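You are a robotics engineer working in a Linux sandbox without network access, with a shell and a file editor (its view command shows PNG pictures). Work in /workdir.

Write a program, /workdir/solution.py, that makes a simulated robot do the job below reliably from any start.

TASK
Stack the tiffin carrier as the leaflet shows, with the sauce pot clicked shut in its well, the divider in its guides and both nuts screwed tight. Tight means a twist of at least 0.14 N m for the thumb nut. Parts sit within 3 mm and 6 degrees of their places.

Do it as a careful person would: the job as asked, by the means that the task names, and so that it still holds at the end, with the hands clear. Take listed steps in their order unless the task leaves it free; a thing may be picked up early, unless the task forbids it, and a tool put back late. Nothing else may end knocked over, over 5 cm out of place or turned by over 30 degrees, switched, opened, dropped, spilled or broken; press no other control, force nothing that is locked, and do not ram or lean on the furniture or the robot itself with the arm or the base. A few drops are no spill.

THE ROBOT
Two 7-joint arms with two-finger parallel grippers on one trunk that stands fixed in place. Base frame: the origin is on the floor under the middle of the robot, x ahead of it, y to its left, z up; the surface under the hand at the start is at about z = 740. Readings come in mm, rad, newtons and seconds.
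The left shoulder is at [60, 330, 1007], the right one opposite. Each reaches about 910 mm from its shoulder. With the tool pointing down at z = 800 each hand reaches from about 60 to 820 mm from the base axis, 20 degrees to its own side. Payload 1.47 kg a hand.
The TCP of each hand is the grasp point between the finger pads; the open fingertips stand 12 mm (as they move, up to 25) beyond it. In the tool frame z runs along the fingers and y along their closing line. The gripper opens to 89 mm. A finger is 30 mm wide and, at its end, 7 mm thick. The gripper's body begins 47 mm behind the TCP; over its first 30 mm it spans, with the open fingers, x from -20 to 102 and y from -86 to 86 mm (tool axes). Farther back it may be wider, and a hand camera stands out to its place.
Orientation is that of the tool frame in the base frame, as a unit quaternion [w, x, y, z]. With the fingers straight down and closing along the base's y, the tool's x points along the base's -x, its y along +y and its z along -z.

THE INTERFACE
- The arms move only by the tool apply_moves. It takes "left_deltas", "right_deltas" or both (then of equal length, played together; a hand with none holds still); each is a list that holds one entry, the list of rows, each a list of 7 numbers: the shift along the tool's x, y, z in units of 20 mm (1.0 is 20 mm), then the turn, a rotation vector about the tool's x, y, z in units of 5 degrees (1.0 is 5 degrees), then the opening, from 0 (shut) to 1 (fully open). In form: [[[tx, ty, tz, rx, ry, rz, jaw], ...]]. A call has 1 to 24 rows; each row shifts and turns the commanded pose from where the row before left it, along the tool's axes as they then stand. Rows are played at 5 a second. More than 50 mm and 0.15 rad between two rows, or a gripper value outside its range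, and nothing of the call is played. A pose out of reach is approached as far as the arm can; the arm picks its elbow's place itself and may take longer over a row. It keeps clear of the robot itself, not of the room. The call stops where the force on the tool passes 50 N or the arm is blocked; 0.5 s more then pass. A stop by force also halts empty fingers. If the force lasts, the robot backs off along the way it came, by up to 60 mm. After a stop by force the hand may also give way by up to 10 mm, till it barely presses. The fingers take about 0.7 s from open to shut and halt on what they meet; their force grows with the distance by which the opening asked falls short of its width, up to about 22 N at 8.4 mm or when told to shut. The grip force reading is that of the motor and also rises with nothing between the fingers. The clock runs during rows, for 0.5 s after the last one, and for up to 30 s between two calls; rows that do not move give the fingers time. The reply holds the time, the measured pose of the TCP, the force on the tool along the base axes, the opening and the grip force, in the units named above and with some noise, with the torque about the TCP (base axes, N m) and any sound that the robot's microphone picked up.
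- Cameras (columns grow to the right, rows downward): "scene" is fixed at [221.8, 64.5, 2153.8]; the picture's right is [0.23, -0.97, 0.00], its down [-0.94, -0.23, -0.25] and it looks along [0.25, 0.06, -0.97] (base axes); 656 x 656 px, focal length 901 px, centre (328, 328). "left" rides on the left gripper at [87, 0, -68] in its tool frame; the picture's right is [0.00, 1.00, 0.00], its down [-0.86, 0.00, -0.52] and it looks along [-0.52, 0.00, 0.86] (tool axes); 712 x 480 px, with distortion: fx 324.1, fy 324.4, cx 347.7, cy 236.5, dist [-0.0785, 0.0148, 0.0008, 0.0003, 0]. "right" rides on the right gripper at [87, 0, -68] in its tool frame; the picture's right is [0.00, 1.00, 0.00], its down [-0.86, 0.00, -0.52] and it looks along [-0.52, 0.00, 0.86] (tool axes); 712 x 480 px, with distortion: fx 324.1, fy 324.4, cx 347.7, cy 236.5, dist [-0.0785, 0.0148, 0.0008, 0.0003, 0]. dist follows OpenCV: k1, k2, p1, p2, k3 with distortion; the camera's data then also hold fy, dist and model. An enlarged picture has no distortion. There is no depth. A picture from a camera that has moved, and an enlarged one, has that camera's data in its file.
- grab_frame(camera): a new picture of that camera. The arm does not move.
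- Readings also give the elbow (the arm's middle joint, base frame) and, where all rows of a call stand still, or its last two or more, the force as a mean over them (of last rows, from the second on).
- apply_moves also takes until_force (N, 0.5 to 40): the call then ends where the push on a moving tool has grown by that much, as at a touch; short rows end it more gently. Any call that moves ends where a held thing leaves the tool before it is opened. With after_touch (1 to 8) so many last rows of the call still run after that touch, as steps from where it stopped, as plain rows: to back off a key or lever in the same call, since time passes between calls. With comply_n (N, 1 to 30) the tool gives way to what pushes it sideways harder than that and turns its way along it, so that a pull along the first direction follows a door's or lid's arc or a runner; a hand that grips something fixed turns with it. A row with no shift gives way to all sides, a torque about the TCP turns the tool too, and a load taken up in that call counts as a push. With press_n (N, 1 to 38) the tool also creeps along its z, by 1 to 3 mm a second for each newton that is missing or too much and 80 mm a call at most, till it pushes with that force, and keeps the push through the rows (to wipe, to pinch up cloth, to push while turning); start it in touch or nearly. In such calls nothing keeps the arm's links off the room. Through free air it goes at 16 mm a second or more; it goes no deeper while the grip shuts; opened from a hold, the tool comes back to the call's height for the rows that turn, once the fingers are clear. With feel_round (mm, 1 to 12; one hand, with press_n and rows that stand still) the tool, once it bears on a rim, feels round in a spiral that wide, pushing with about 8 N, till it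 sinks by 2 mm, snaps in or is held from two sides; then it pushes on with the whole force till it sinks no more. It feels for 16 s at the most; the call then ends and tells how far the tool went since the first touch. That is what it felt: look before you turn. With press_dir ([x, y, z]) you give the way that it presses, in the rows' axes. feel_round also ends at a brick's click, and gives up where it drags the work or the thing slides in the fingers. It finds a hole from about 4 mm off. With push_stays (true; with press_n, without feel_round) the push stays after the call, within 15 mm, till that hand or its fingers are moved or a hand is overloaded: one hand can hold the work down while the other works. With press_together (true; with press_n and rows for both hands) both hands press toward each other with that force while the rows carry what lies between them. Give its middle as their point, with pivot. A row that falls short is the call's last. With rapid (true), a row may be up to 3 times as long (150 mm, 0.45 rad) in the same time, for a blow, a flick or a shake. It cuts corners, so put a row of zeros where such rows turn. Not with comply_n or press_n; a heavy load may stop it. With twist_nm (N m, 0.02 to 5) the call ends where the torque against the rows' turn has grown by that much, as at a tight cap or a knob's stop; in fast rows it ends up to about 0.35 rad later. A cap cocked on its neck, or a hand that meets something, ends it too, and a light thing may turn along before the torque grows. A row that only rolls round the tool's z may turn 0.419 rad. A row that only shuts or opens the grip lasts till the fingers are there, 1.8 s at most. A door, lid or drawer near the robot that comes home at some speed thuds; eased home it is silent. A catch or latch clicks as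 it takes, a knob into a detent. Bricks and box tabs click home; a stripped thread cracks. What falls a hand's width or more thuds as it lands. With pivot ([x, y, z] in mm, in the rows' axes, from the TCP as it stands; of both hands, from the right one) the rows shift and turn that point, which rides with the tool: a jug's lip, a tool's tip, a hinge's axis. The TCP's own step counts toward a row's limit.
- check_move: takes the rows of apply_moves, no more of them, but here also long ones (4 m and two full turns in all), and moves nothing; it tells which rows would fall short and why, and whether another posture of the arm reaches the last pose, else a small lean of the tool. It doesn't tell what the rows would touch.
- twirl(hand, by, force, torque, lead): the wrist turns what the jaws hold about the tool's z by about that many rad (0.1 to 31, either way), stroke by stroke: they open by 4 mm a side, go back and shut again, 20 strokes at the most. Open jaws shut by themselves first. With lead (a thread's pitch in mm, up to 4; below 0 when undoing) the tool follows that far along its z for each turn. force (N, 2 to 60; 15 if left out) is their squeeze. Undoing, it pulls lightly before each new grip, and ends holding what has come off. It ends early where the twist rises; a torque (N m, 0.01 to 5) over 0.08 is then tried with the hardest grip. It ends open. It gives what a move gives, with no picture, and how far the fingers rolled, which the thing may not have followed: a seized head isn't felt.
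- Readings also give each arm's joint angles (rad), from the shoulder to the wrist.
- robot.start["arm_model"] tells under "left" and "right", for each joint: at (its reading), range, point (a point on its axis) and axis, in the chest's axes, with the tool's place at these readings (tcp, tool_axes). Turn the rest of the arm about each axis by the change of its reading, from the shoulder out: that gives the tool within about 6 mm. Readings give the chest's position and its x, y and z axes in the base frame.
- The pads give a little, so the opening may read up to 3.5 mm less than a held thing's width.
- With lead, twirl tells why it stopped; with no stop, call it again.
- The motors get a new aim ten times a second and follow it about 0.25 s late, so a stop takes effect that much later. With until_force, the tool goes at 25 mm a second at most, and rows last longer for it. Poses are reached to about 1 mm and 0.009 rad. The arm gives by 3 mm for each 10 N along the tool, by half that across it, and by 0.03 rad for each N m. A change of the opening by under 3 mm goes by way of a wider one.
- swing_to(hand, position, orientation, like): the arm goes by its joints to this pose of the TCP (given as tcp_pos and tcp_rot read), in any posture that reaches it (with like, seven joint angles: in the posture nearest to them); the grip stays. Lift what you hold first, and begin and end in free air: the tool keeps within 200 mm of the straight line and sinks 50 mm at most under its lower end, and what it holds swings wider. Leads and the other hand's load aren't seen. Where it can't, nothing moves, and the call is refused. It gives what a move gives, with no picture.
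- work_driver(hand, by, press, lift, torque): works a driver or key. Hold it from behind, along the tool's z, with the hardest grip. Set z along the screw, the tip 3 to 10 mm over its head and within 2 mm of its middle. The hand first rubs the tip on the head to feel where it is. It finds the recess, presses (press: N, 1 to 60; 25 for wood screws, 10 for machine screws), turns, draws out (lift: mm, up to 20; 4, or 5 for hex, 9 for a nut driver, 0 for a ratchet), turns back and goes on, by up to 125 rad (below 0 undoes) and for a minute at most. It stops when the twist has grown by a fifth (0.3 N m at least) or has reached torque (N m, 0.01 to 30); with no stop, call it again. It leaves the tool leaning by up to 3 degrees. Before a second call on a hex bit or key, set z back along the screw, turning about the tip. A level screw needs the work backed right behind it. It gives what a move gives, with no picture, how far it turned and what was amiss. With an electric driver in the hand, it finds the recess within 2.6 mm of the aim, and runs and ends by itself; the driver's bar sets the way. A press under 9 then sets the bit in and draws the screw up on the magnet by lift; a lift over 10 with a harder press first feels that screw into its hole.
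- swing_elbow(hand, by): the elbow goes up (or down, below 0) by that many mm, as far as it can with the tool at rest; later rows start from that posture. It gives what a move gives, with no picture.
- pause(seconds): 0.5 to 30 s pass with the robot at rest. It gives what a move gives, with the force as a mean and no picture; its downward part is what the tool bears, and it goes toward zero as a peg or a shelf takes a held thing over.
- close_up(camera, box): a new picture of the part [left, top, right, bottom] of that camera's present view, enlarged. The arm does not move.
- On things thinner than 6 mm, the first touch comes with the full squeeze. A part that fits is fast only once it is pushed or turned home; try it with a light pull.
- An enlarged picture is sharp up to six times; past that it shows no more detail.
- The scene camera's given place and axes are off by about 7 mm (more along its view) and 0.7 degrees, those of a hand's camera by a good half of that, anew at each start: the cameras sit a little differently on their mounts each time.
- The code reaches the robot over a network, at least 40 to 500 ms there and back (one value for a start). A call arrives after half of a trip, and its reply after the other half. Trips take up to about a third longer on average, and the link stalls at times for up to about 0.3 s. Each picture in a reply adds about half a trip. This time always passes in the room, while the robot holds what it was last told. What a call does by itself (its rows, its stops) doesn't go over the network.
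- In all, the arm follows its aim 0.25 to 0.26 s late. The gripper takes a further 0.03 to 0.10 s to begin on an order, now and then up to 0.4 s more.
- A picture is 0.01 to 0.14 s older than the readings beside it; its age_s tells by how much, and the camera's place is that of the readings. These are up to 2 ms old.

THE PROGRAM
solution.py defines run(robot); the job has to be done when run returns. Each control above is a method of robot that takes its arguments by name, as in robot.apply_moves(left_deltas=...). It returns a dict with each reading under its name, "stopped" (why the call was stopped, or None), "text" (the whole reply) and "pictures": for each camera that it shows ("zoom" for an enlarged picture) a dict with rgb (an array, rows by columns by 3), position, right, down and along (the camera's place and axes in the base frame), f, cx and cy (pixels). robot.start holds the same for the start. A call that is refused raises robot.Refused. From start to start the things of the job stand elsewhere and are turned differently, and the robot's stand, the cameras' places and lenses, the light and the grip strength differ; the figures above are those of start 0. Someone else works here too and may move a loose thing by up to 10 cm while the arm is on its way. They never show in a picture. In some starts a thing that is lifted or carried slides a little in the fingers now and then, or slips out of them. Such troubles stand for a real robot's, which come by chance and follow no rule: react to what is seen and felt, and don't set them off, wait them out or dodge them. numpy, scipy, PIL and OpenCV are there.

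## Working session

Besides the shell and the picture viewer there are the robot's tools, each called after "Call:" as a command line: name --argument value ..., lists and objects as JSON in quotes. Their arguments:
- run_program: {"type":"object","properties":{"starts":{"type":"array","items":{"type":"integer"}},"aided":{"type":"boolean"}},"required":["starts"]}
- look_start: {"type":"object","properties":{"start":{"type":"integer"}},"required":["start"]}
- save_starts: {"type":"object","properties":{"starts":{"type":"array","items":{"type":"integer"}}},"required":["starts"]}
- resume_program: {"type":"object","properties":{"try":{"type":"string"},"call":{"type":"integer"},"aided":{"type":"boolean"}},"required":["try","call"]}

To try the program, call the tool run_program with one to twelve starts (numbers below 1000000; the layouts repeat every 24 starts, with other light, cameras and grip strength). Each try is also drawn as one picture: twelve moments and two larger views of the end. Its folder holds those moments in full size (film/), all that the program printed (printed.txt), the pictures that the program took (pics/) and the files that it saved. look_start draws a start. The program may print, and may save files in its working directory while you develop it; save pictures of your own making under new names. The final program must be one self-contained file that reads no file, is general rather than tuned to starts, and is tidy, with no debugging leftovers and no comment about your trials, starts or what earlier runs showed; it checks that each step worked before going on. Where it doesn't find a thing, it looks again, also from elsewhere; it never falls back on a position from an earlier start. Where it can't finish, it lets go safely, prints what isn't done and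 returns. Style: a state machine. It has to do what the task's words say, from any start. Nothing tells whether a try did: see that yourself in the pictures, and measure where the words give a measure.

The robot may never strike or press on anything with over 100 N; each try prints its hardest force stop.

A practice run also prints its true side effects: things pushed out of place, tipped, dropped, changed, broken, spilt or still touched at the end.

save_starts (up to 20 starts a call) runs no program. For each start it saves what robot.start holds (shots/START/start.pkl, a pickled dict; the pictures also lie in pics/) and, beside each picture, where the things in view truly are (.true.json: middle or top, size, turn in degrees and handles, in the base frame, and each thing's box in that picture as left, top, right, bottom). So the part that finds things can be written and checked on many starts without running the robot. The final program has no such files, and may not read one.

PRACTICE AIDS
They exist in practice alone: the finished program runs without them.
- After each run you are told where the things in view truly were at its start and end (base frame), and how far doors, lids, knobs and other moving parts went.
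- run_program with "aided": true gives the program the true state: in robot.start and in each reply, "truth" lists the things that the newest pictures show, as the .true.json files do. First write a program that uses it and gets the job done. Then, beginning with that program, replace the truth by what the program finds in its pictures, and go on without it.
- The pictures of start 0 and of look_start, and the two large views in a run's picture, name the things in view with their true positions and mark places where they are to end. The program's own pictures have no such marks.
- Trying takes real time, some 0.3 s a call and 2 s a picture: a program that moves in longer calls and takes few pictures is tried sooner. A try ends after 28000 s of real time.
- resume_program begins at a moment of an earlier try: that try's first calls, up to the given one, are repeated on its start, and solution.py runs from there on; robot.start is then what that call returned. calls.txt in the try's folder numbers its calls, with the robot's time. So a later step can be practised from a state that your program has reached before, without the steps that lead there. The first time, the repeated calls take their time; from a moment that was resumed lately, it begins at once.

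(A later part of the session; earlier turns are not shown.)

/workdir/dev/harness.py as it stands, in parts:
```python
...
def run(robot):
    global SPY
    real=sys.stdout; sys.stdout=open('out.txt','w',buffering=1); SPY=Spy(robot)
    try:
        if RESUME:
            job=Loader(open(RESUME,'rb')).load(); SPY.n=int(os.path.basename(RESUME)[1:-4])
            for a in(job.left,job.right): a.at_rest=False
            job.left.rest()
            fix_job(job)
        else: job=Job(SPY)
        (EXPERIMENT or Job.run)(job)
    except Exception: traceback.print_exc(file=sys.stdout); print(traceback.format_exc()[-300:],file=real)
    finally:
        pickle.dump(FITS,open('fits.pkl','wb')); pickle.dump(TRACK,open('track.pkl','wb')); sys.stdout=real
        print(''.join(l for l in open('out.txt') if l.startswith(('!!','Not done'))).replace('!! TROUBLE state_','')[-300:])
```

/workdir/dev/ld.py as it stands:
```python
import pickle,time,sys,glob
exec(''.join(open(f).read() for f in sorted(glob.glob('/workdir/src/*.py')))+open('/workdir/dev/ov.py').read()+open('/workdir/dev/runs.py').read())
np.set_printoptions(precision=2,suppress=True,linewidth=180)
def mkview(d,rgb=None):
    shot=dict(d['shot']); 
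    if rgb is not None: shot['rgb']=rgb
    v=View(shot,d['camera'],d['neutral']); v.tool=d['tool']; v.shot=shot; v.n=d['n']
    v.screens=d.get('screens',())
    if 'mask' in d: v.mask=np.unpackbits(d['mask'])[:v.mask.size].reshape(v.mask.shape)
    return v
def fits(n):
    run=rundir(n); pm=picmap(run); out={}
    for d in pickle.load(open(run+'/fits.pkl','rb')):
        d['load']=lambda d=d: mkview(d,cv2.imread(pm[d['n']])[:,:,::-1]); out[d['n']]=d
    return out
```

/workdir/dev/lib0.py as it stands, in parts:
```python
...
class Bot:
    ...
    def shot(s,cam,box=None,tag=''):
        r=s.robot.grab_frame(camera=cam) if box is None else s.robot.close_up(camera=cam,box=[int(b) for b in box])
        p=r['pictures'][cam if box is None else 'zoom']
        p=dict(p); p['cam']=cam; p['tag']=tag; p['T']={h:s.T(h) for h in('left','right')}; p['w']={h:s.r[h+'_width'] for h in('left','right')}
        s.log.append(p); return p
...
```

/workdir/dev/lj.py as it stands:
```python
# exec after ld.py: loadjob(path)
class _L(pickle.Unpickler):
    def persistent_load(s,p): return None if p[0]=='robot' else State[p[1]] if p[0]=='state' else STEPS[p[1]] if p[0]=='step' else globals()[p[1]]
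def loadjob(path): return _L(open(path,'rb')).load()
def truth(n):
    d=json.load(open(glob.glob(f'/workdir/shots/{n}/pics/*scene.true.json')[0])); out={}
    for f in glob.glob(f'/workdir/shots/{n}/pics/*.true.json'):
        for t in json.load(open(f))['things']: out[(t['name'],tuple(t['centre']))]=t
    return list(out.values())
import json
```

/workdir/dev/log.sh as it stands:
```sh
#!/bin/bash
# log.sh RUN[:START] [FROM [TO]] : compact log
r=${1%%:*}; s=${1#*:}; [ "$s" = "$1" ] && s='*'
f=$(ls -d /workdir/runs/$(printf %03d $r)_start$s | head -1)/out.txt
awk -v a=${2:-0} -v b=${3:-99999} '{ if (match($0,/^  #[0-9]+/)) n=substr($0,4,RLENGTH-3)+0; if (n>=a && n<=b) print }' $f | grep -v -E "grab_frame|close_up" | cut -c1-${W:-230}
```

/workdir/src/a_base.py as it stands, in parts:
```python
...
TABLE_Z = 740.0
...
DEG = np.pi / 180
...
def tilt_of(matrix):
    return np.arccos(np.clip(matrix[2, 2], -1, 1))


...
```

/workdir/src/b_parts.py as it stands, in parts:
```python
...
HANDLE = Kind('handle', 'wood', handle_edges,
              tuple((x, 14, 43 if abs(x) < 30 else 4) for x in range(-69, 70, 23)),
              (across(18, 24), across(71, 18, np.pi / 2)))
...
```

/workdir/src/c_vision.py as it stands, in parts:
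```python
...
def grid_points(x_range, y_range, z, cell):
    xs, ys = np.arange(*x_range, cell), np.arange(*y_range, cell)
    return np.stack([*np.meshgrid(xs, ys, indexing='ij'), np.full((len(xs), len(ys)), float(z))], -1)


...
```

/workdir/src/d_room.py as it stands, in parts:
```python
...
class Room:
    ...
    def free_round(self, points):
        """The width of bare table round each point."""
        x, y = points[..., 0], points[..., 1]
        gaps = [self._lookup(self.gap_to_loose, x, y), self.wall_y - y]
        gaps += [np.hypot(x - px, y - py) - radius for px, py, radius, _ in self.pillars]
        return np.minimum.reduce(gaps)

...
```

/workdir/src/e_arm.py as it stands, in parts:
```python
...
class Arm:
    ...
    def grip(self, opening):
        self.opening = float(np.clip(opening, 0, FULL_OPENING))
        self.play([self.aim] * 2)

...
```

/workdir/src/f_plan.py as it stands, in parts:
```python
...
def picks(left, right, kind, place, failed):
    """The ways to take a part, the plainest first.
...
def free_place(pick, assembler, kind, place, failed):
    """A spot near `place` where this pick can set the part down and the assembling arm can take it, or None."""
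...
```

Call:
run_program --starts '[0,3,7,14,111,118]' --aided true

```text
start 0: the program ran to its end; ended at 423 s after 302 calls; force stops 0; side effects: none; picture: runs/029_start0/film.png
truly, at the start (base frame, mm): tiffin frame middle [605.0, 175.0, 832.0], turned -86.0 degrees; green tiffin tin middle [427.0, 404.0, 762.0], turned -100.0 degrees; yellow tiffin tin middle [774.0, 336.0, 762.0], turned -87.0 degrees; pink tiffin tin middle [547.0, -111.0, 762.0], turned -106.0 degrees; divider middle [715.0, 97.0, 761.0], turned -91.0 degrees; sauce pot middle [785.0, 88.0, 752.0], turned -12.0 degrees; tiffin lid middle [715.0, -46.0, 752.0], turned -97.0 degrees; tiffin handle middle [766.0, -169.0, 761.0], turned 16.0 degrees; sauce pot stopper middle [471.0, 110.0, 747.0], turned 154.0 degrees; thumb nut middle [534.0, 293.0, 748.0], turned -172.0 degrees; thumb nut middle [596.0, 349.0, 748.0], turned -76.0 degrees; pink hood middle [560.0, -255.0, 763.0], turned -90.0 degrees; teal hood middle [645.0, -255.0, 763.0], turned -90.0 degrees; divider holder middle [715.0, 97.0, 748.0], turned -91.0 degrees; pink collar middle [560.0, -340.0, 749.0], turned -90.0 degrees; yellow hood middle [730.0, -255.0, 763.0], turned -90.0 degrees
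truly, at the end (base frame, mm): tiffin frame middle [605.0, 175.0, 832.0], turned -86.0 degrees; green tiffin tin middle [427.0, 404.0, 762.0], turned -100.0 degrees; yellow tiffin tin middle [774.0, 336.0, 762.0], turned -87.0 degrees; pink tiffin tin middle [547.0, -111.0, 762.0], turned -106.0 degrees; divider middle [715.0, 97.0, 761.0], turned -91.0 degrees; sauce pot middle [785.0, 88.0, 752.0], turned -12.0 degrees; tiffin lid middle [715.0, -46.0, 752.0], turned -97.0 degrees; tiffin handle middle [423.0, -1.0, 761.0], turned -17.0 degrees; sauce pot stopper middle [471.0, 110.0, 747.0], turned 154.0 degrees; thumb nut middle [534.0, 293.0, 748.0], turned -172.0 degrees; thumb nut middle [446.0, -36.0, 750.0], turned -169.0 degrees; pink baby bottle middle [560.0, -425.0, 796.0], turned -90.0 degrees; pink collar middle [560.0, -340.0, 749.0], turned -90.0 degrees
  found nut est [596.3 348.7 740. ] yaw 90 tilt 0 true ([596.0, 349.0, 748.0], -76.0, 0)
!!  found nut est [533.8 293.3 740. ] yaw 63 tilt 0 true ([534.0, 293.0, 748.0], -172.0, 0)
!! no relay
!!  pick nut est [533.9 293.3 740. ] yaw 90 tilt 0 true ([534.0, 293.0, 748.0], -172.0, 0)
!! END nut PICK

start 3: the program ran to its end; ended at 472 s after 363 calls; force stops 0; side effects: none; picture: runs/029_start3/film.png
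truly, at the start (base frame, mm): tiffin frame middle [614.0, 142.0, 832.0], turned -103.0 degrees; green tiffin tin middle [599.0, 359.0, 762.0], turned -91.0 degrees; yellow tiffin tin middle [742.0, 349.0, 762.0], turned 84.0 degrees; pink tiffin tin middle [427.0, -111.0, 762.0], turned -70.0 degrees; divider middle [744.0, 185.0, 761.0], turned -76.0 degrees; sauce pot middle [481.0, 286.0, 752.0], turned -169.0 degrees; tiffin lid middle [677.0, -64.0, 752.0], turned -57.0 degrees; tiffin handle middle [846.0, -211.0, 761.0], turned 63.0 degrees; sauce pot stopper middle [427.0, 26.0, 747.0], turned 23.0 degrees; thumb nut middle [421.0, 229.0, 748.0], turned -63.0 degrees; thumb nut middle [407.0, 167.0, 748.0], turned 179.0 degrees; pink hood middle [560.0, -255.0, 763.0], turned -90.0 degrees; teal hood middle [645.0, -255.0, 763.0], turned -90.0 degrees; pink collar middle [560.0, -340.0, 749.0], turned -90.0 degrees; yellow hood middle [730.0, -255.0, 763.0], turned -90.0 degrees; teal collar middle [645.0, -340.0, 749.0], turned -90.0 degrees
truly, at the end (base frame, mm): tiffin frame middle [614.0, 142.0, 832.0], turned -103.0 degrees; green tiffin tin middle [599.0, 359.0, 762.0], turned -91.0 degrees; yellow tiffin tin middle [742.0, 349.0, 762.0], turned 84.0 degrees; pink tiffin tin middle [427.0, -111.0, 762.0], turned -70.0 degrees; divider middle [744.0, 185.0, 761.0], turned -76.0 degrees; sauce pot middle [481.0, 286.0, 752.0], turned -169.0 degrees; tiffin lid middle [677.0, -64.0, 752.0], turned -57.0 degrees; tiffin handle middle [846.0, -211.0, 761.0], turned 63.0 degrees; sauce pot stopper middle [427.0, 26.0, 747.0], turned 23.0 degrees; thumb nut middle [380.0, 359.0, 748.0], turned -37.0 degrees; thumb nut middle [407.0, 167.0, 748.0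], turned 179.0 degrees; pink baby bottle middle [560.0, -425.0, 796.0], turned -90.0 degrees; pink collar middle [560.0, -340.0, 749.0], turned -90.0 degrees
6.0, 90)
!!  pick nut est [393.7 364.2 752.5] yaw 61 tilt 90 true ([401.0, 360.0, 753.0], -120.0, 90)
!!  pick nut est [381.8 368.7 752.5] yaw 1 tilt 90 true ([382.0, 360.0, 753.0], -179.0, 90)
!!  pick nut est [380.3 359.5 740. ] yaw 90 tilt 0 true ([380.0, 359.0, 748.0], -37.0, 0)
!! END nut PICK

start 7: the program ran to its end; ended at 423 s after 365 calls; force stops 0; side effects: none; picture: runs/029_start7/film.png
truly, at the start (base frame, mm): tiffin frame middle [622.0, 235.0, 832.0], turned 89.0 degrees; green tiffin tin middle [507.0, 461.0, 762.0], turned 177.0 degrees; yellow tiffin tin middle [763.0, 450.0, 762.0], turned 73.0 degrees; pink tiffin tin middle [445.0, -53.0, 762.0], turned -8.0 degrees; divider middle [726.0, 251.0, 761.0], turned -98.0 degrees; sauce pot middle [489.0, 248.0, 752.0], turned 78.0 degrees; tiffin lid middle [646.0, 5.0, 752.0], turned 62.0 degrees; tiffin handle middle [802.0, -147.0, 761.0], turned 5.0 degrees; sauce pot stopper middle [750.0, 128.0, 747.0], turned 46.0 degrees; thumb nut middle [392.0, 229.0, 748.0], turned -106.0 degrees; thumb nut middle [426.0, 141.0, 748.0], turned -170.0 degrees; pink hood middle [560.0, -205.0, 763.0], turned -90.0 degrees; teal hood middle [645.0, -205.0, 763.0], turned -90.0 degrees; divider holder middle [726.0, 251.0, 748.0], turned -98.0 degrees; yellow hood middle [730.0, -205.0, 763.0], turned -90.0 degrees; pink collar middle [560.0, -290.0, 749.0], turned -90.0 degrees
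truly, at the end (base frame, mm): tiffin frame middle [622.0, 235.0, 832.0], turned 89.0 degrees; green tiffin tin middle [507.0, 461.0, 762.0], turned 177.0 degrees; yellow tiffin tin middle [763.0, 450.0, 762.0], turned 73.0 degrees; pink tiffin tin middle [445.0, -53.0, 762.0], turned -8.0 degrees; divider middle [726.0, 251.0, 761.0], turned -98.0 degrees; sauce pot middle [489.0, 248.0, 752.0], turned 78.0 degrees; tiffin lid middle [646.0, 5.0, 752.0], turned 62.0 degrees; tiffin handle middle [802.0, -147.0, 761.0], turned 5.0 degrees; sauce pot stopper middle [750.0, 128.0, 747.0], turned 46.0 degrees; thumb nut middle [399.0, 341.0, 748.0], turned 95.0 degrees; thumb nut middle [426.0, 141.0, 748.0], turned -170.0 degrees; pink baby bottle middle [560.0, -375.0, 796.0], turned -90.0 degrees
0, 90)
!!  pick nut est [396.5 331.4 752.5] yaw 160 tilt 90 true ([399.0, 340.0, 753.0], 160.0, 90)
!!  pick nut est [404.7 332.5 752.5] yaw -170 tilt 90 true ([403.0, 341.0, 753.0], -170.0, 90)
!!  pick nut est [399.2 340.2 740. ] yaw 90 tilt 0 true ([399.0, 341.0, 748.0], 95.0, 0)
!! END nut PICK

start 14: the program ran to its end; ended at 392 s after 282 calls; force stops 0; side effects: none; picture: runs/029_start14/film.png
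truly, at the start (base frame, mm): tiffin frame middle [609.0, 136.0, 832.0], turned -93.0 degrees; green tiffin tin middle [457.0, 351.0, 762.0], turned 9.0 degrees; yellow tiffin tin middle [756.0, 362.0, 762.0], turned -98.0 degrees; pink tiffin tin middle [528.0, -60.0, 762.0], turned 158.0 degrees; divider middle [754.0, 86.0, 761.0], turned -64.0 degrees; sauce pot middle [638.0, 277.0, 752.0], turned 50.0 degrees; tiffin lid middle [712.0, -45.0, 752.0], turned -179.0 degrees; tiffin handle middle [801.0, -186.0, 761.0], turned -3.0 degrees; sauce pot stopper middle [502.0, -182.0, 747.0], turned -10.0 degrees; thumb nut middle [443.0, 65.0, 748.0], turned 36.0 degrees; thumb nut middle [494.0, 131.0, 748.0], turned -78.0 degrees; pink hood middle [560.0, -255.0, 763.0], turned -90.0 degrees; teal hood middle [645.0, -255.0, 763.0], turned -90.0 degrees; pink collar middle [560.0, -340.0, 749.0], turned -90.0 degrees; pink baby bottle middle [560.0, -425.0, 796.0], turned -90.0 degrees; teal collar middle [645.0, -340.0, 749.0], turned -90.0 degrees
truly, at the end (base frame, mm): tiffin frame middle [609.0, 136.0, 832.0], turned -93.0 degrees; green tiffin tin middle [457.0, 351.0, 762.0], turned 9.0 degrees; yellow tiffin tin middle [756.0, 362.0, 762.0], turned -98.0 degrees; pink tiffin tin middle [528.0, -60.0, 762.0], turned 158.0 degrees; divider middle [754.0, 86.0, 761.0], turned -64.0 degrees; sauce pot middle [638.0, 277.0, 752.0], turned 50.0 degrees; tiffin lid middle [712.0, -45.0, 752.0], turned -179.0 degrees; tiffin handle middle [379.0, 201.0, 761.0], turned -21.0 degrees; sauce pot stopper middle [502.0, -182.0, 747.0], turned -10.0 degrees; thumb nut middle [420.0, 79.0, 748.0], turned 13.0 degrees; thumb nut middle [494.0, 131.0, 748.0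], turned -78.0 degrees; pink baby bottle middle [560.0, -425.0, 796.0], turned -90.0 degrees; pink collar middle [560.0, -340.0, 749.0], turned -90.0 degrees
ND handle PICK
!!  found nut est [442.7  65.  740. ] yaw 90 tilt 0 true ([443.0, 65.0, 748.0], 36.0, 0)
!!  pick nut est [417.1  88.2 752.5] yaw -38 tilt 90 true ([412.0, 82.0, 753.0], 142.0, 90)
!!  pick nut est [420.1  79.7 740. ] yaw 90 tilt 0 true ([420.0, 79.0, 748.0], 13.0, 0)
!! END nut PICK

start 111: the program ran to its end; ended at 427 s after 289 calls; force stops 0; side effects: none; picture: runs/029_start111/film.png
truly, at the start (base frame, mm): tiffin frame middle [628.0, 163.0, 832.0], turned -91.0 degrees; green tiffin tin middle [570.0, 350.0, 762.0], turned -90.0 degrees; yellow tiffin tin middle [758.0, 357.0, 762.0], turned -94.0 degrees; pink tiffin tin middle [434.0, 2.0, 762.0], turned 146.0 degrees; divider middle [784.0, 160.0, 761.0], turned -77.0 degrees; sauce pot middle [436.0, 288.0, 752.0], turned -167.0 degrees; tiffin lid middle [681.0, -16.0, 752.0], turned -12.0 degrees; tiffin handle middle [723.0, -176.0, 761.0], turned -16.0 degrees; sauce pot stopper middle [437.0, 210.0, 747.0], turned 147.0 degrees; thumb nut middle [517.0, 217.0, 748.0], turned -74.0 degrees; thumb nut middle [656.0, 283.0, 748.0], turned -173.0 degrees; pink hood middle [560.0, -255.0, 763.0], turned -90.0 degrees; teal hood middle [645.0, -255.0, 763.0], turned -90.0 degrees; pink collar middle [560.0, -340.0, 749.0], turned -90.0 degrees; yellow hood middle [730.0, -255.0, 763.0], turned -90.0 degrees; teal collar middle [645.0, -340.0, 749.0], turned -90.0 degrees
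truly, at the end (base frame, mm): tiffin frame middle [628.0, 163.0, 832.0], turned -91.0 degrees; green tiffin tin middle [570.0, 350.0, 762.0], turned -90.0 degrees; yellow tiffin tin middle [758.0, 357.0, 762.0], turned -94.0 degrees; pink tiffin tin middle [434.0, 2.0, 762.0], turned 146.0 degrees; divider middle [784.0, 160.0, 761.0], turned -77.0 degrees; sauce pot middle [436.0, 288.0, 752.0], turned -167.0 degrees; tiffin lid middle [681.0, -16.0, 752.0], turned -12.0 degrees; tiffin handle middle [459.0, -160.0, 761.0], turned -70.0 degrees; sauce pot stopper middle [437.0, 210.0, 747.0], turned 147.0 degrees; thumb nut middle [559.0, -120.0, 748.0], turned 112.0 degrees; thumb nut middle [656.0, 283.0, 748.0], turned -173.0 degrees; pink baby bottle middle [560.0, -425.0, 796.0], turned -90.0 degrees; pink collar middle [560.0, -340.0, 749.0], turned -90.0 degrees
t est [517.3 217.1 740. ] yaw 90 tilt 0 true ([517.0, 217.0, 748.0], -74.0, 0)
!!  found nut est [ 558.3 -120.6  740. ] yaw 90 tilt 0 true ([559.0, -120.0, 748.0], 112.0, 180)
!! no relay
!!  pick nut est [ 559.  -120.7  740. ] yaw 90 tilt 0 true ([559.0, -120.0, 748.0], 112.0, 180)
!! END nut PICK

start 118: the program ran to its end; ended at 660 s after 469 calls; force stops 0; side effects: none; picture: runs/029_start118/film.png
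truly, at the start (base frame, mm): tiffin frame middle [593.0, 159.0, 832.0], turned -89.0 degrees; green tiffin tin middle [538.0, 366.0, 762.0], turned 25.0 degrees; yellow tiffin tin middle [722.0, 378.0, 762.0], turned -88.0 degrees; pink tiffin tin middle [422.0, -118.0, 762.0], turned -166.0 degrees; divider middle [729.0, 235.0, 761.0], turned -110.0 degrees; sauce pot middle [411.0, 111.0, 752.0], turned 132.0 degrees; tiffin lid middle [636.0, -54.0, 752.0], turned 87.0 degrees; tiffin handle middle [636.0, -169.0, 761.0], turned -3.0 degrees; sauce pot stopper middle [490.0, 188.0, 747.0], turned -101.0 degrees; thumb nut middle [518.0, 40.0, 748.0], turned -10.0 degrees; thumb nut middle [691.0, 134.0, 748.0], turned -51.0 degrees; pink hood middle [560.0, -255.0, 763.0], turned -90.0 degrees; teal hood middle [645.0, -255.0, 763.0], turned -90.0 degrees; pink collar middle [560.0, -340.0, 749.0], turned -90.0 degrees; yellow hood middle [730.0, -255.0, 763.0], turned -90.0 degrees; teal collar middle [645.0, -340.0, 749.0], turned -90.0 degrees
truly, at the end (base frame, mm): tiffin frame middle [593.0, 159.0, 832.0], turned -89.0 degrees; green tiffin tin middle [538.0, 366.0, 762.0], turned 25.0 degrees; yellow tiffin tin middle [722.0, 378.0, 762.0], turned -88.0 degrees; pink tiffin tin middle [422.0, -118.0, 762.0], turned -166.0 degrees; divider middle [729.0, 235.0, 761.0], turned -110.0 degrees; sauce pot middle [410.0, 121.0, 753.0], turned 136.0 degrees; tiffin lid middle [636.0, -54.0, 752.0], turned 87.0 degrees; tiffin handle middle [422.0, 35.0, 760.0], turned -67.0 degrees; sauce pot stopper middle [490.0, 188.0, 747.0], turned -101.0 degrees; thumb nut middle [387.0, 273.0, 748.0], turned -121.0 degrees; thumb nut middle [691.0, 134.0,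 748.0], turned -51.0 degrees; pink baby bottle middle [560.0, -425.0, 796.0], turned -90.0 degrees; pink collar middle [560.0, -340.0, 749.0], turned -90.0 degrees
 100 tilt 90 true ([398.0, 280.0, 752.0], -80.0, 90)
set_down the left hand was stopped: stopped in row 8 (left hand): the held thing left the tool; the commanded pose is now the measured one
!!  pick nut est [387.  273.1 740. ] yaw 135 tilt 0 true ([387.0, 273.0, 748.0], -121.0, 0)
!! END nut PICK
```

```bash
cd /workdir; for s in 0 3 7 14 111 118; do echo "== $s"; awk '/^  #[0-9]+/{n=$1} /^!!|^ PICK/{print n,$0}' runs/029_start$s/out.txt | sed 's/  */ /g; s/TROUBLE state_//; s/skew 0 //' | cut -c1-130| uniq -f1 | awk -v s=$s '{print} /END handle/ && s!=118 {exit}'; done
```

```text
== 0
#106 PICK right lean 10 at [ 766.41 -169.26 791.52] heading 16 gap 25.0 relay [ 380. -160.]
#117 !! pick the fingers closed to 0.0 mm on the handle
#144 PICK right lean 0 at [ 723.85 -133.28 776.27] heading -64 gap 10.5 relay [400. -40.]
#180 !! found handle est [401. -39.9 740. ] yaw 26 tilt 0 true ([401.0, -40.0, 761.0], 26.0, 0)
#180 PICK left lean 20 at [400.18 -38.31 780.3 ] heading -64 gap 23.7 relay [400.97 -39.91]
#216 !! pick handle est [435.3 5.6 752.2] yaw -77 tilt 94 true ([415.0, 1.0, 751.0], 103.0, 94)
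#216 PICK left lean 64 at [403.5 -1.71 765.79] heading -167 gap 69.9 relay [420. 0.]
#244 !! pick handle est [422.1 -0.9 740. ] yaw 163 tilt 0 true ([422.0, -1.0, 761.0], -17.0, 0)
#244 !! END handle PICK
== 3
#123 !! find_part the handle is out of reach
#233 !! found handle est [ 846.4 -211.3 740. ] yaw 63 tilt 0 true ([846.0, -211.0, 761.0], 63.0, 0)
#233 !! no pick
#247 !! found nut est [421. 228.8 740. ] yaw 90 tilt 0 true ([421.0, 229.0, 748.0], -63.0, 0)
#247 PICK left lean 20 at [421. 228.24 775.77] heading -90 gap 15.9 relay [421. 228.81]
#273 !! found nut est [415.5 389.2 752.5] yaw -24 tilt 90 true ([412.0, 381.0, 753.0], 156.0, 90)
#273 PICK left lean 90 at [412.11 381.39 767.8 ] heading -24 gap 36.8 relay [415.51 389.19]
#303 !! pick nut est [393.7 364.2 752.5] yaw 61 tilt 90 true ([401.0, 360.0, 753.0], -120.0, 90)
#303 PICK left lean 90 at [401.09 360.05 767.8 ] heading 61 gap 16.2 relay [399.91 368.5 ]
#333 !! pick nut est [381.8 368.7 752.5] yaw 1 tilt 90 true ([382.0, 360.0, 753.0], -179.0, 90)
#333 PICK left lean 64 at [382.16 342.63 770.69] heading -89 gap 17.2 relay [380. 360.]
#361 !! pick nut est [380.3 359.5 740. ] yaw 90 tilt 0 true ([380.0, 359.0, 748.0], -37.0, 0)
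#361 !! END nut PICK
== 7
#118 !! find_part the handle is out of reach
#232 !! found handle est [ 801.9 -146.8 740. ] yaw 5 tilt 0 true ([802.0, -147.0, 761.0], 5.0, 0)
#232 !! no pick
#246 !! found nut est [391.9 229.4 740. ] yaw 90 tilt 0 true ([392.0, 229.0, 748.0], -106.0, 0)
#246 PICK left lean 20 at [392.31 229.79 775.77] heading 45 gap 16.9 relay [391.91 229.39]
#273 !! found nut est [412. 371.1 752.5] yaw -10 tilt 90 true ([411.0, 363.0, 753.0], -10.0, 90)
#273 PICK left lean 90 at [410.02 359.24 767.66] heading 80 gap 36.7 relay [412.04 371.07]
#303 !! pick nut est [396.5 331.4 752.5] yaw 160 tilt 90 true ([399.0, 340.0, 753.0], 160.0, 90)
#303 PICK left lean 90 at [400.53 342.66 767.66] heading 70 gap 36.7 relay [401.52 331.64]
#334 !! pick nut est [404.7 332.5 752.5] yaw -170 tilt 90 true ([403.0, 341.0, 753.0], -170.0, 90)
#334 PICK left lean 64 at [400.25 358.11 770.69] heading 100 gap 8.2 relay [400. 340.]
#363 !! pick nut est [399.2 340.2 740. ] yaw 90 tilt 0 true ([399.0, 341.0, 748.0], 95.0, 0)
#363 !! END nut PICK
== 14
#110 PICK right lean 20 at [ 800.57 -185.39 792.9 ] heading -3 gap 26.9 relay [ 380. -160.]
#146 !! found handle est [ 381. -159.1 740. ] yaw 177 tilt 0 true ([381.0, -159.0, 761.0], -3.0, 0)
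#146 PICK left lean 20 at [ 381.11 -157.32 780.3 ] heading -93 gap 30.0 relay [ 381. -159.1]
#178 !! pick handle est [430.2 224.9 752.2] yaw -52 tilt 94 true ([414.0, 212.0, 751.0], 129.0, 94)
#178 PICK left lean 64 at [404.64 204.55 765.79] heading -142 gap 33.6 relay [380. 200.]
#207 !! pick handle est [379.4 201.1 740. ] yaw 158 tilt 0 true ([379.0, 201.0, 761.0], -21.0, 0)
#207 !! END handle PICK
== 111
#113 PICK right lean 0 at [ 721.96 -176.2 776.27] heading 75 gap 29.2 relay [ 460. -160.]
#121 !! pick the handle is no longer where it was
#146 PICK right lean 20 at [ 812.63 -186.67 792.9 ] heading -20 gap 26.9 relay [ 460. -160.]
#165 !! slid handle SET_DOWN [-3.4 0.2 5.5] [0.4 2.6 0.2]
#182 !! found handle est [ 459.9 -160.4 740. ] yaw 161 tilt 0 true ([460.0, -160.0, 761.0], -20.0, 0)
#182 PICK left lean 20 at [ 460.45 -158.69 780.3 ] heading -109 gap 34.2 relay [ 459.85 -160.37]
#213 !! pick handle est [ 596.4 -107.5 752.2] yaw -71 tilt 94 true ([576.0, -114.0, 751.0], 109.0, 94)
#213 PICK left lean 64 at [ 565.53 -118.02 765.79] heading -161 gap 21.8 relay [ 460. -160.]
#227 !! set_down the left arm refused a move: it found no way there; nothing moved
#232 !! slid handle SET_DOWN [0.1 0.1 1.9] [ 0.2 2.8 -0.3]
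#243 !! pick handle est [ 459.9 -160.2 740. ] yaw 110 tilt 0 true ([460.0, -160.0, 761.0], -71.0, 0)
#243 !! END handle PICK
== 118
#113 PICK right lean 0 at [ 635.65 -169.45 789.3 ] heading -3 gap 18.0 relay [380. 20.]
#148 !! found handle est [381.2 20.6 740. ] yaw 177 tilt 0 true ([381.0, 21.0, 761.0], -3.0, 0)
#148 PICK left lean 20 at [381.17 18.84 780.3 ] heading 87 gap 13.3 relay [381.25 20.62]
#182 !! pick handle est [440.3 43.8 752.2] yaw -68 tilt 94 true ([423.0, 35.0, 760.0], -66.0, 106)
#182 PICK right lean 64 at [410.17 31.36 765.79] heading -158 gap 14.0 relay [380. 40.]
#190 !! pick the handle is no longer where it was
#207 !! pick handle est [439.2 41.7 752.2] yaw -66 tilt 94 true ([423.0, 35.0, 760.0], -66.0, 106)
#207 PICK left lean 90 at [409.2 28.47 762.04] heading 24 gap 14.0 relay [412.03 34.1 ]
#215 !! pick the fingers closed to 73.2 mm on the handle
#232 !! pick handle est [440. 39.4 752.2] yaw -66 tilt 94 true ([423.0, 32.0, 760.0], -66.0, 106)
#232 PICK left lean 90 at [419.12 30.05 769.3 ] heading -66 gap 28.8 relay [411.94 34.32]
#237 !! pick the handle is no longer where it was
#253 !! pick handle est [439.8 39. 752.2] yaw -66 tilt 94 true ([423.0, 32.0, 760.0], -66.0, 106)
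#253 PICK left lean 90 at [418.98 29.68 769.3 ] heading 114 gap 28.8 relay [411.94 34.31]
#261 !! pick the fingers closed to 46.0 mm on the handle
#278 !! pick handle est [439.1 38.5 752.2] yaw -68 tilt 94 true ([422.0, 33.0, 760.0], -68.0, 106)
#278 PICK left lean 90 at [408.65 26.29 762.04] heading -158 gap 14.0 relay [412.49 33.02]
#283 !! pick the handle is no longer where it was
#298 !! pick handle est [439.6 38.9 752.2] yaw -68 tilt 94 true ([422.0, 33.0, 760.0], -68.0, 106)
#298 PICK left lean 90 at [418.09 30.42 772.99] heading -70 gap 33.3 relay [441.64 67.51]
#303 !! pick the handle is no longer where it was
#319 !! pick handle est [439.2 38.5 752.2] yaw -68 tilt 94 true ([422.0, 33.0, 760.0], -68.0, 106)
#319 PICK left lean 90 at [417.78 29.85 772.99] heading 113 gap 29.2 relay [412.49 33.02]
#325 !! pick the handle is no longer where it was
#341 !! pick handle est [439.3 38.4 752.2] yaw -68 tilt 94 true ([422.0, 33.0, 760.0], -68.0, 106)
#341 PICK left lean 70 at [410.18 26.76 766.19] heading 22 gap 12.7 relay [412.49 33.01]
#349 !! pick the fingers closed to 73.2 mm on the handle
#366 !! pick handle est [438.4 41.1 752.2] yaw -68 tilt 94 true ([422.0, 35.0, 760.0], -67.0, 106)
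#366 PICK left lean 110 at [406.07 27.83 765.92] heading -158 gap 18.2 relay [412.37 33.31]
#371 !! pick the handle is no longer where it was
#371 !! END handle GIVE_UP
#383 !! found nut est [518.2 39.7 740. ] yaw 90 tilt 0 true ([518.0, 40.0, 748.0], -10.0, 0)
#383 PICK left lean 20 at [518.37 39.11 775.77] heading -75 gap 15.0 relay [518.22 39.66]
#410 !! found nut est [440.4 306.5 752.5] yaw -41 tilt 90 true ([435.0, 301.0, 753.0], 140.0, 90)
#410 PICK left lean 90 at [432.61 297.39 767.66] heading 49 gap 32.6 relay [440.43 306.49]
#427 !! slid nut PICK [0.4 0. 1. ] [-0. -2.3 0.1]
#440 !! pick nut est [389.6 278.4 752.5] yaw 100 tilt 90 true ([398.0, 280.0, 752.0], -80.0, 90)
#440 PICK left lean 90 at [401.44 280.59 767.66] heading 10 gap 36.7 relay [371.99 282.86]
#452 !! set_down the left hand was stopped: stopped in row 8 (left hand): the held thing left the tool; the commanded pose is now 
#467 !! pick nut est [387. 273.1 740. ] yaw 135 tilt 0 true ([387.0, 273.0, 748.0], -121.0, 0)
#467 !! END nut PICK
```

```bash
cd /workdir; W=220 dev/log.sh 29:0 272 296 | grep -v "^  #" ; cat dev/runs.py; cat > /tmp/t.py <<'EOF'
exec(open('/workdir/dev/ld.py').read()+open('/workdir/dev/lj.py').read())
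for r,n in ((3,123),(7,118)):
    j=loadjob(f'/workdir/runs/029_start{r}/s{n}.pkl')
    for p in itertools.islice(picks(j.left,j.right,HANDLE,j.place,[]),2):
        print(r,p.arm.side,p.grip.width,round(tilt_of(p.on_part)/DEG),free_place(p,j.left,HANDLE,j.place,[]))
    pts=grid_points((380,720),(-160,80),TABLE_Z,20).reshape(-1,3); print(j.room.free_round(pts).max())
EOF
python3 /tmp/t.py; ls runs/029_start0/f02[789]* runs/029_start111/f02[789]*
```

```text
 SPOT #282 nut: [446. -37.] [533. 293.]
 FIT fit_level nut_edges #288 at [447.1  -37.16 740.  ] yaw 90.0 tilt 0.0 moved [ 1.35 -0.16  0.  ] [0. 0. 0.] agree 0.55
 TIPPED #288 [(array([440.5, -26.6]), 25, 0.5, 1.23), (array([448.1, -26.6]), -10, 0.53, 1.11), (array([453.5, -27.8]), -34, 0.52, 1.13)]
 FIT fit_level nut_edges #294 at [533.8  293.34 740.  ] yaw 63.4 tilt 0.0 moved [0.6  0.19 0.  ] [0. 0. 0.] agree 1.00
!!  found nut est [533.8 293.3 740. ] yaw 63 tilt 0 true ([534.0, 293.0, 748.0], -172.0, 0)
!! no relay
== state_find_part step 0 call 294 real 459
import glob,re,os
def rundir(n):
    r,_,s=str(n).partition(':'); return glob.glob(f'/workdir/runs/{int(r):03d}_start{s or "*"}')[0]
def picmap(run):
    calls=[int(m.group(1)) for l in open(run+'/out.txt') if (m:=re.match(r'  #(\d+) (grab_frame|close_up)',l)) and 'REFUSED' not in l]
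    files=sorted(glob.glob(run+'/pics/*.png'),key=lambda f:int(os.path.basename(f).split('_')[0]))
    files=[f for f in files if not os.path.basename(f).startswith('000')]
    return dict(zip(calls[::-1],files[::-1]))
3 right 71 150 None
3 right 71 140 None
71.7563556583431
7 right 18 160 None
7 right 18 150 None
69.55417527999327
runs/029_start0/f0288_fit_level_nut_edges.jpg
runs/029_start0/f0288_tipped.jpg
runs/029_start0/f0294_fit_level_nut_edges.jpg
runs/029_start111/f0281_fit_level_nut_edges.jpg
runs/029_start111/f0281_tipped.jpg
runs/029_start111/f0287_fit_level_nut_edges.jpg
runs/029_start111/f0287_tipped.jpg
```

```bash
cd /workdir; cat > /tmp/t.py <<'EOF'
exec(open('/workdir/dev/ld.py').read()+open('/workdir/dev/lj.py').read())
ims=[]
for r,n in (('29:0',288),('29:111',281)):
    v=fits(r)[n]['load'](); ims.append(cv2.resize(v.shot['rgb'][:,:,::-1],(600,404)))
cv2.imwrite('dev/o.png',np.hstack(ims))
EOF
python3 /tmp/t.py; W=220 dev/log.sh 29:111 275 288 | grep -v "^  #"
```

```text
 SPOT #280 nut: [ 558. -121.]
 FIT fit_level nut_edges #281 at [ 558.25 -120.62  740.  ] yaw 90.0 tilt 0.0 moved [0.   0.38 0.  ] [0. 0. 0.] agree 0.75
 TIPPED #281 [(array([ 548.1, -111.8]), 49, 0.67, 1.4), (array([ 549.6, -110.5]), 42, 0.61, 1.36), (array([ 568.6, -119.2]), -82, 0.62, 1.27)]
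!!  found nut est [ 558.3 -120.6  740. ] yaw 90 tilt 0 true ([559.0, -120.0, 748.0], 112.0, 180)
!! no relay
== state_find_part step 0 call 281 real 464
 SPOT #286 nut: [ 558. -121.]
 FIT fit_level nut_edges #287 at [ 559.01 -120.68  740.  ] yaw 90.0 tilt 0.0 moved [0.76 0.32 0.  ] [0. 0. 0.] agree 0.77
 TIPPED #287 [(array([ 548.2, -111.8]), 50, 0.67, 1.4), (array([ 557.6, -107. ]), 5, 0.64, 1.41), (array([ 548.1, -120.6]), 90, 0.58, 1.32)]
!!  pick nut est [ 559.  -120.7  740. ] yaw 90 tilt 0 true ([559.0, -120.0, 748.0], 112.0, 180)
!! END nut PICK
```

View /workdir/dev/o.png

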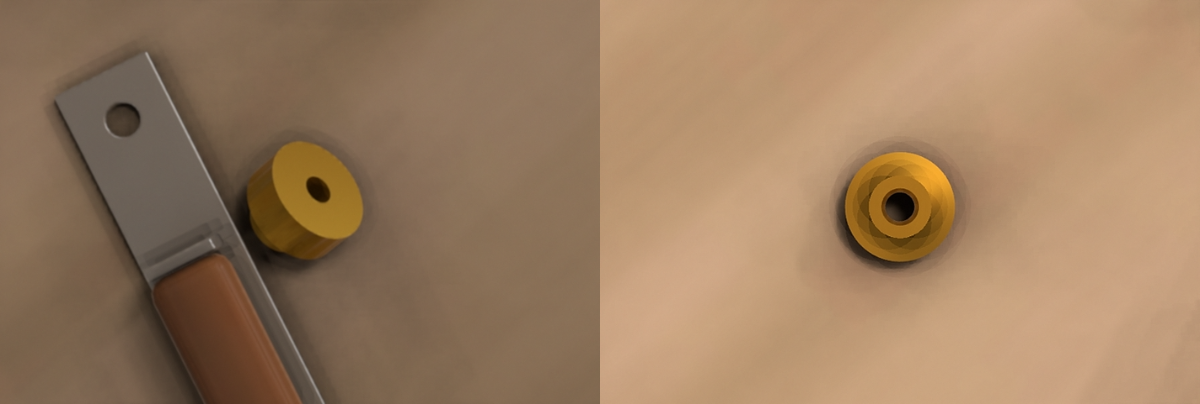

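```bash
cd /workdir; for d in runs/01[0-9]_* runs/02[0-6]_*; do [ -f $d/out.txt ] && awk -v d=${d#runs/} '/^== state/{st=$2" "$4} /^  #[0-9]+ [0-9]+s /{p=$1" "$3" "$4" "$5$6$7} /^!! TROUBLE/ && /left the tool|left the fingers/ {print d,st,p}' $d/out.txt; done | uniq | cut -c1-120; for r in 020 021 022 023 024 025 026; do echo -n "$r: "; ls -d runs/${r}_* | wc -l; done
```

```text
014_start12 state_retake 8 #792 pause l [635.1,54.3,947.9]
014_start12 state_retake 9 #906 pause l [603.4,189.6,947.9]
015_start8 state_set_down 3 #261 pause l [668.4,336.6,852.7]
016_start22 state_set_down 7 #452 apply9 r [634.6,-169.7,1017.6]
016_start33 state_align 5 #398 swing l [490.1,-14.1,1024.1]
016_start33 state_set_down 6 #491 apply9 r [731.3,-60.1,948.3]
016_start8 state_set_down 6 #414 pause r [599.2,-39.4,834.8]
016_start8 state_align 6 #447 apply10 l [599.3,-40.1,944.3]
020_start40 state_align 4 #312 swing l [732.1,85.0,1024.7]
020_start40 state_align 5 #390 swing l [421.6,-110.4,1024.6]
020_start40 state_align 5 #439 swing l [412.0,-104.9,1024.6]
024_start59 state_align 0 #135 apply9 l [483.4,300.9,1020.6]
024_start59 state_set_down 7 #575 apply7 r [555.3,-101.1,854.1]
024_start69 state_recover 7 #535 apply7 r [559.8,-99.7,949.2]
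025_start73 state_align 0 #127 swing l [654.1,185.2,1018.4]
025_start75 state_align 7 #515 apply9 l [581.7,-58.9,1004.0]
025_start80 state_align 6 #486 apply10 l [601.6,-37.8,969.0]
025_start80 state_align 6 #519 apply10 l [604.5,-37.7,799.1]
026_start111 state_align 5 #418 apply9 l [449.0,-100.8,816.4]
026_start111 state_align 6 #502 apply10 l [647.8,2.3,984.4]
026_start111 state_set_down 7 #585 apply8 r [558.6,-98.7,863.1]
026_start118 state_align 5 #407 apply9 l [346.0,-75.3,963.3]
026_start118 state_align 8 #608 apply10 l [520.1,39.3,940.0]
026_start96 state_align 7 #531 apply9 l [599.7,-40.5,963.9]
020: 12
021: 2
022: 2
023: 2
024: 12
025: 12
026: 12
```

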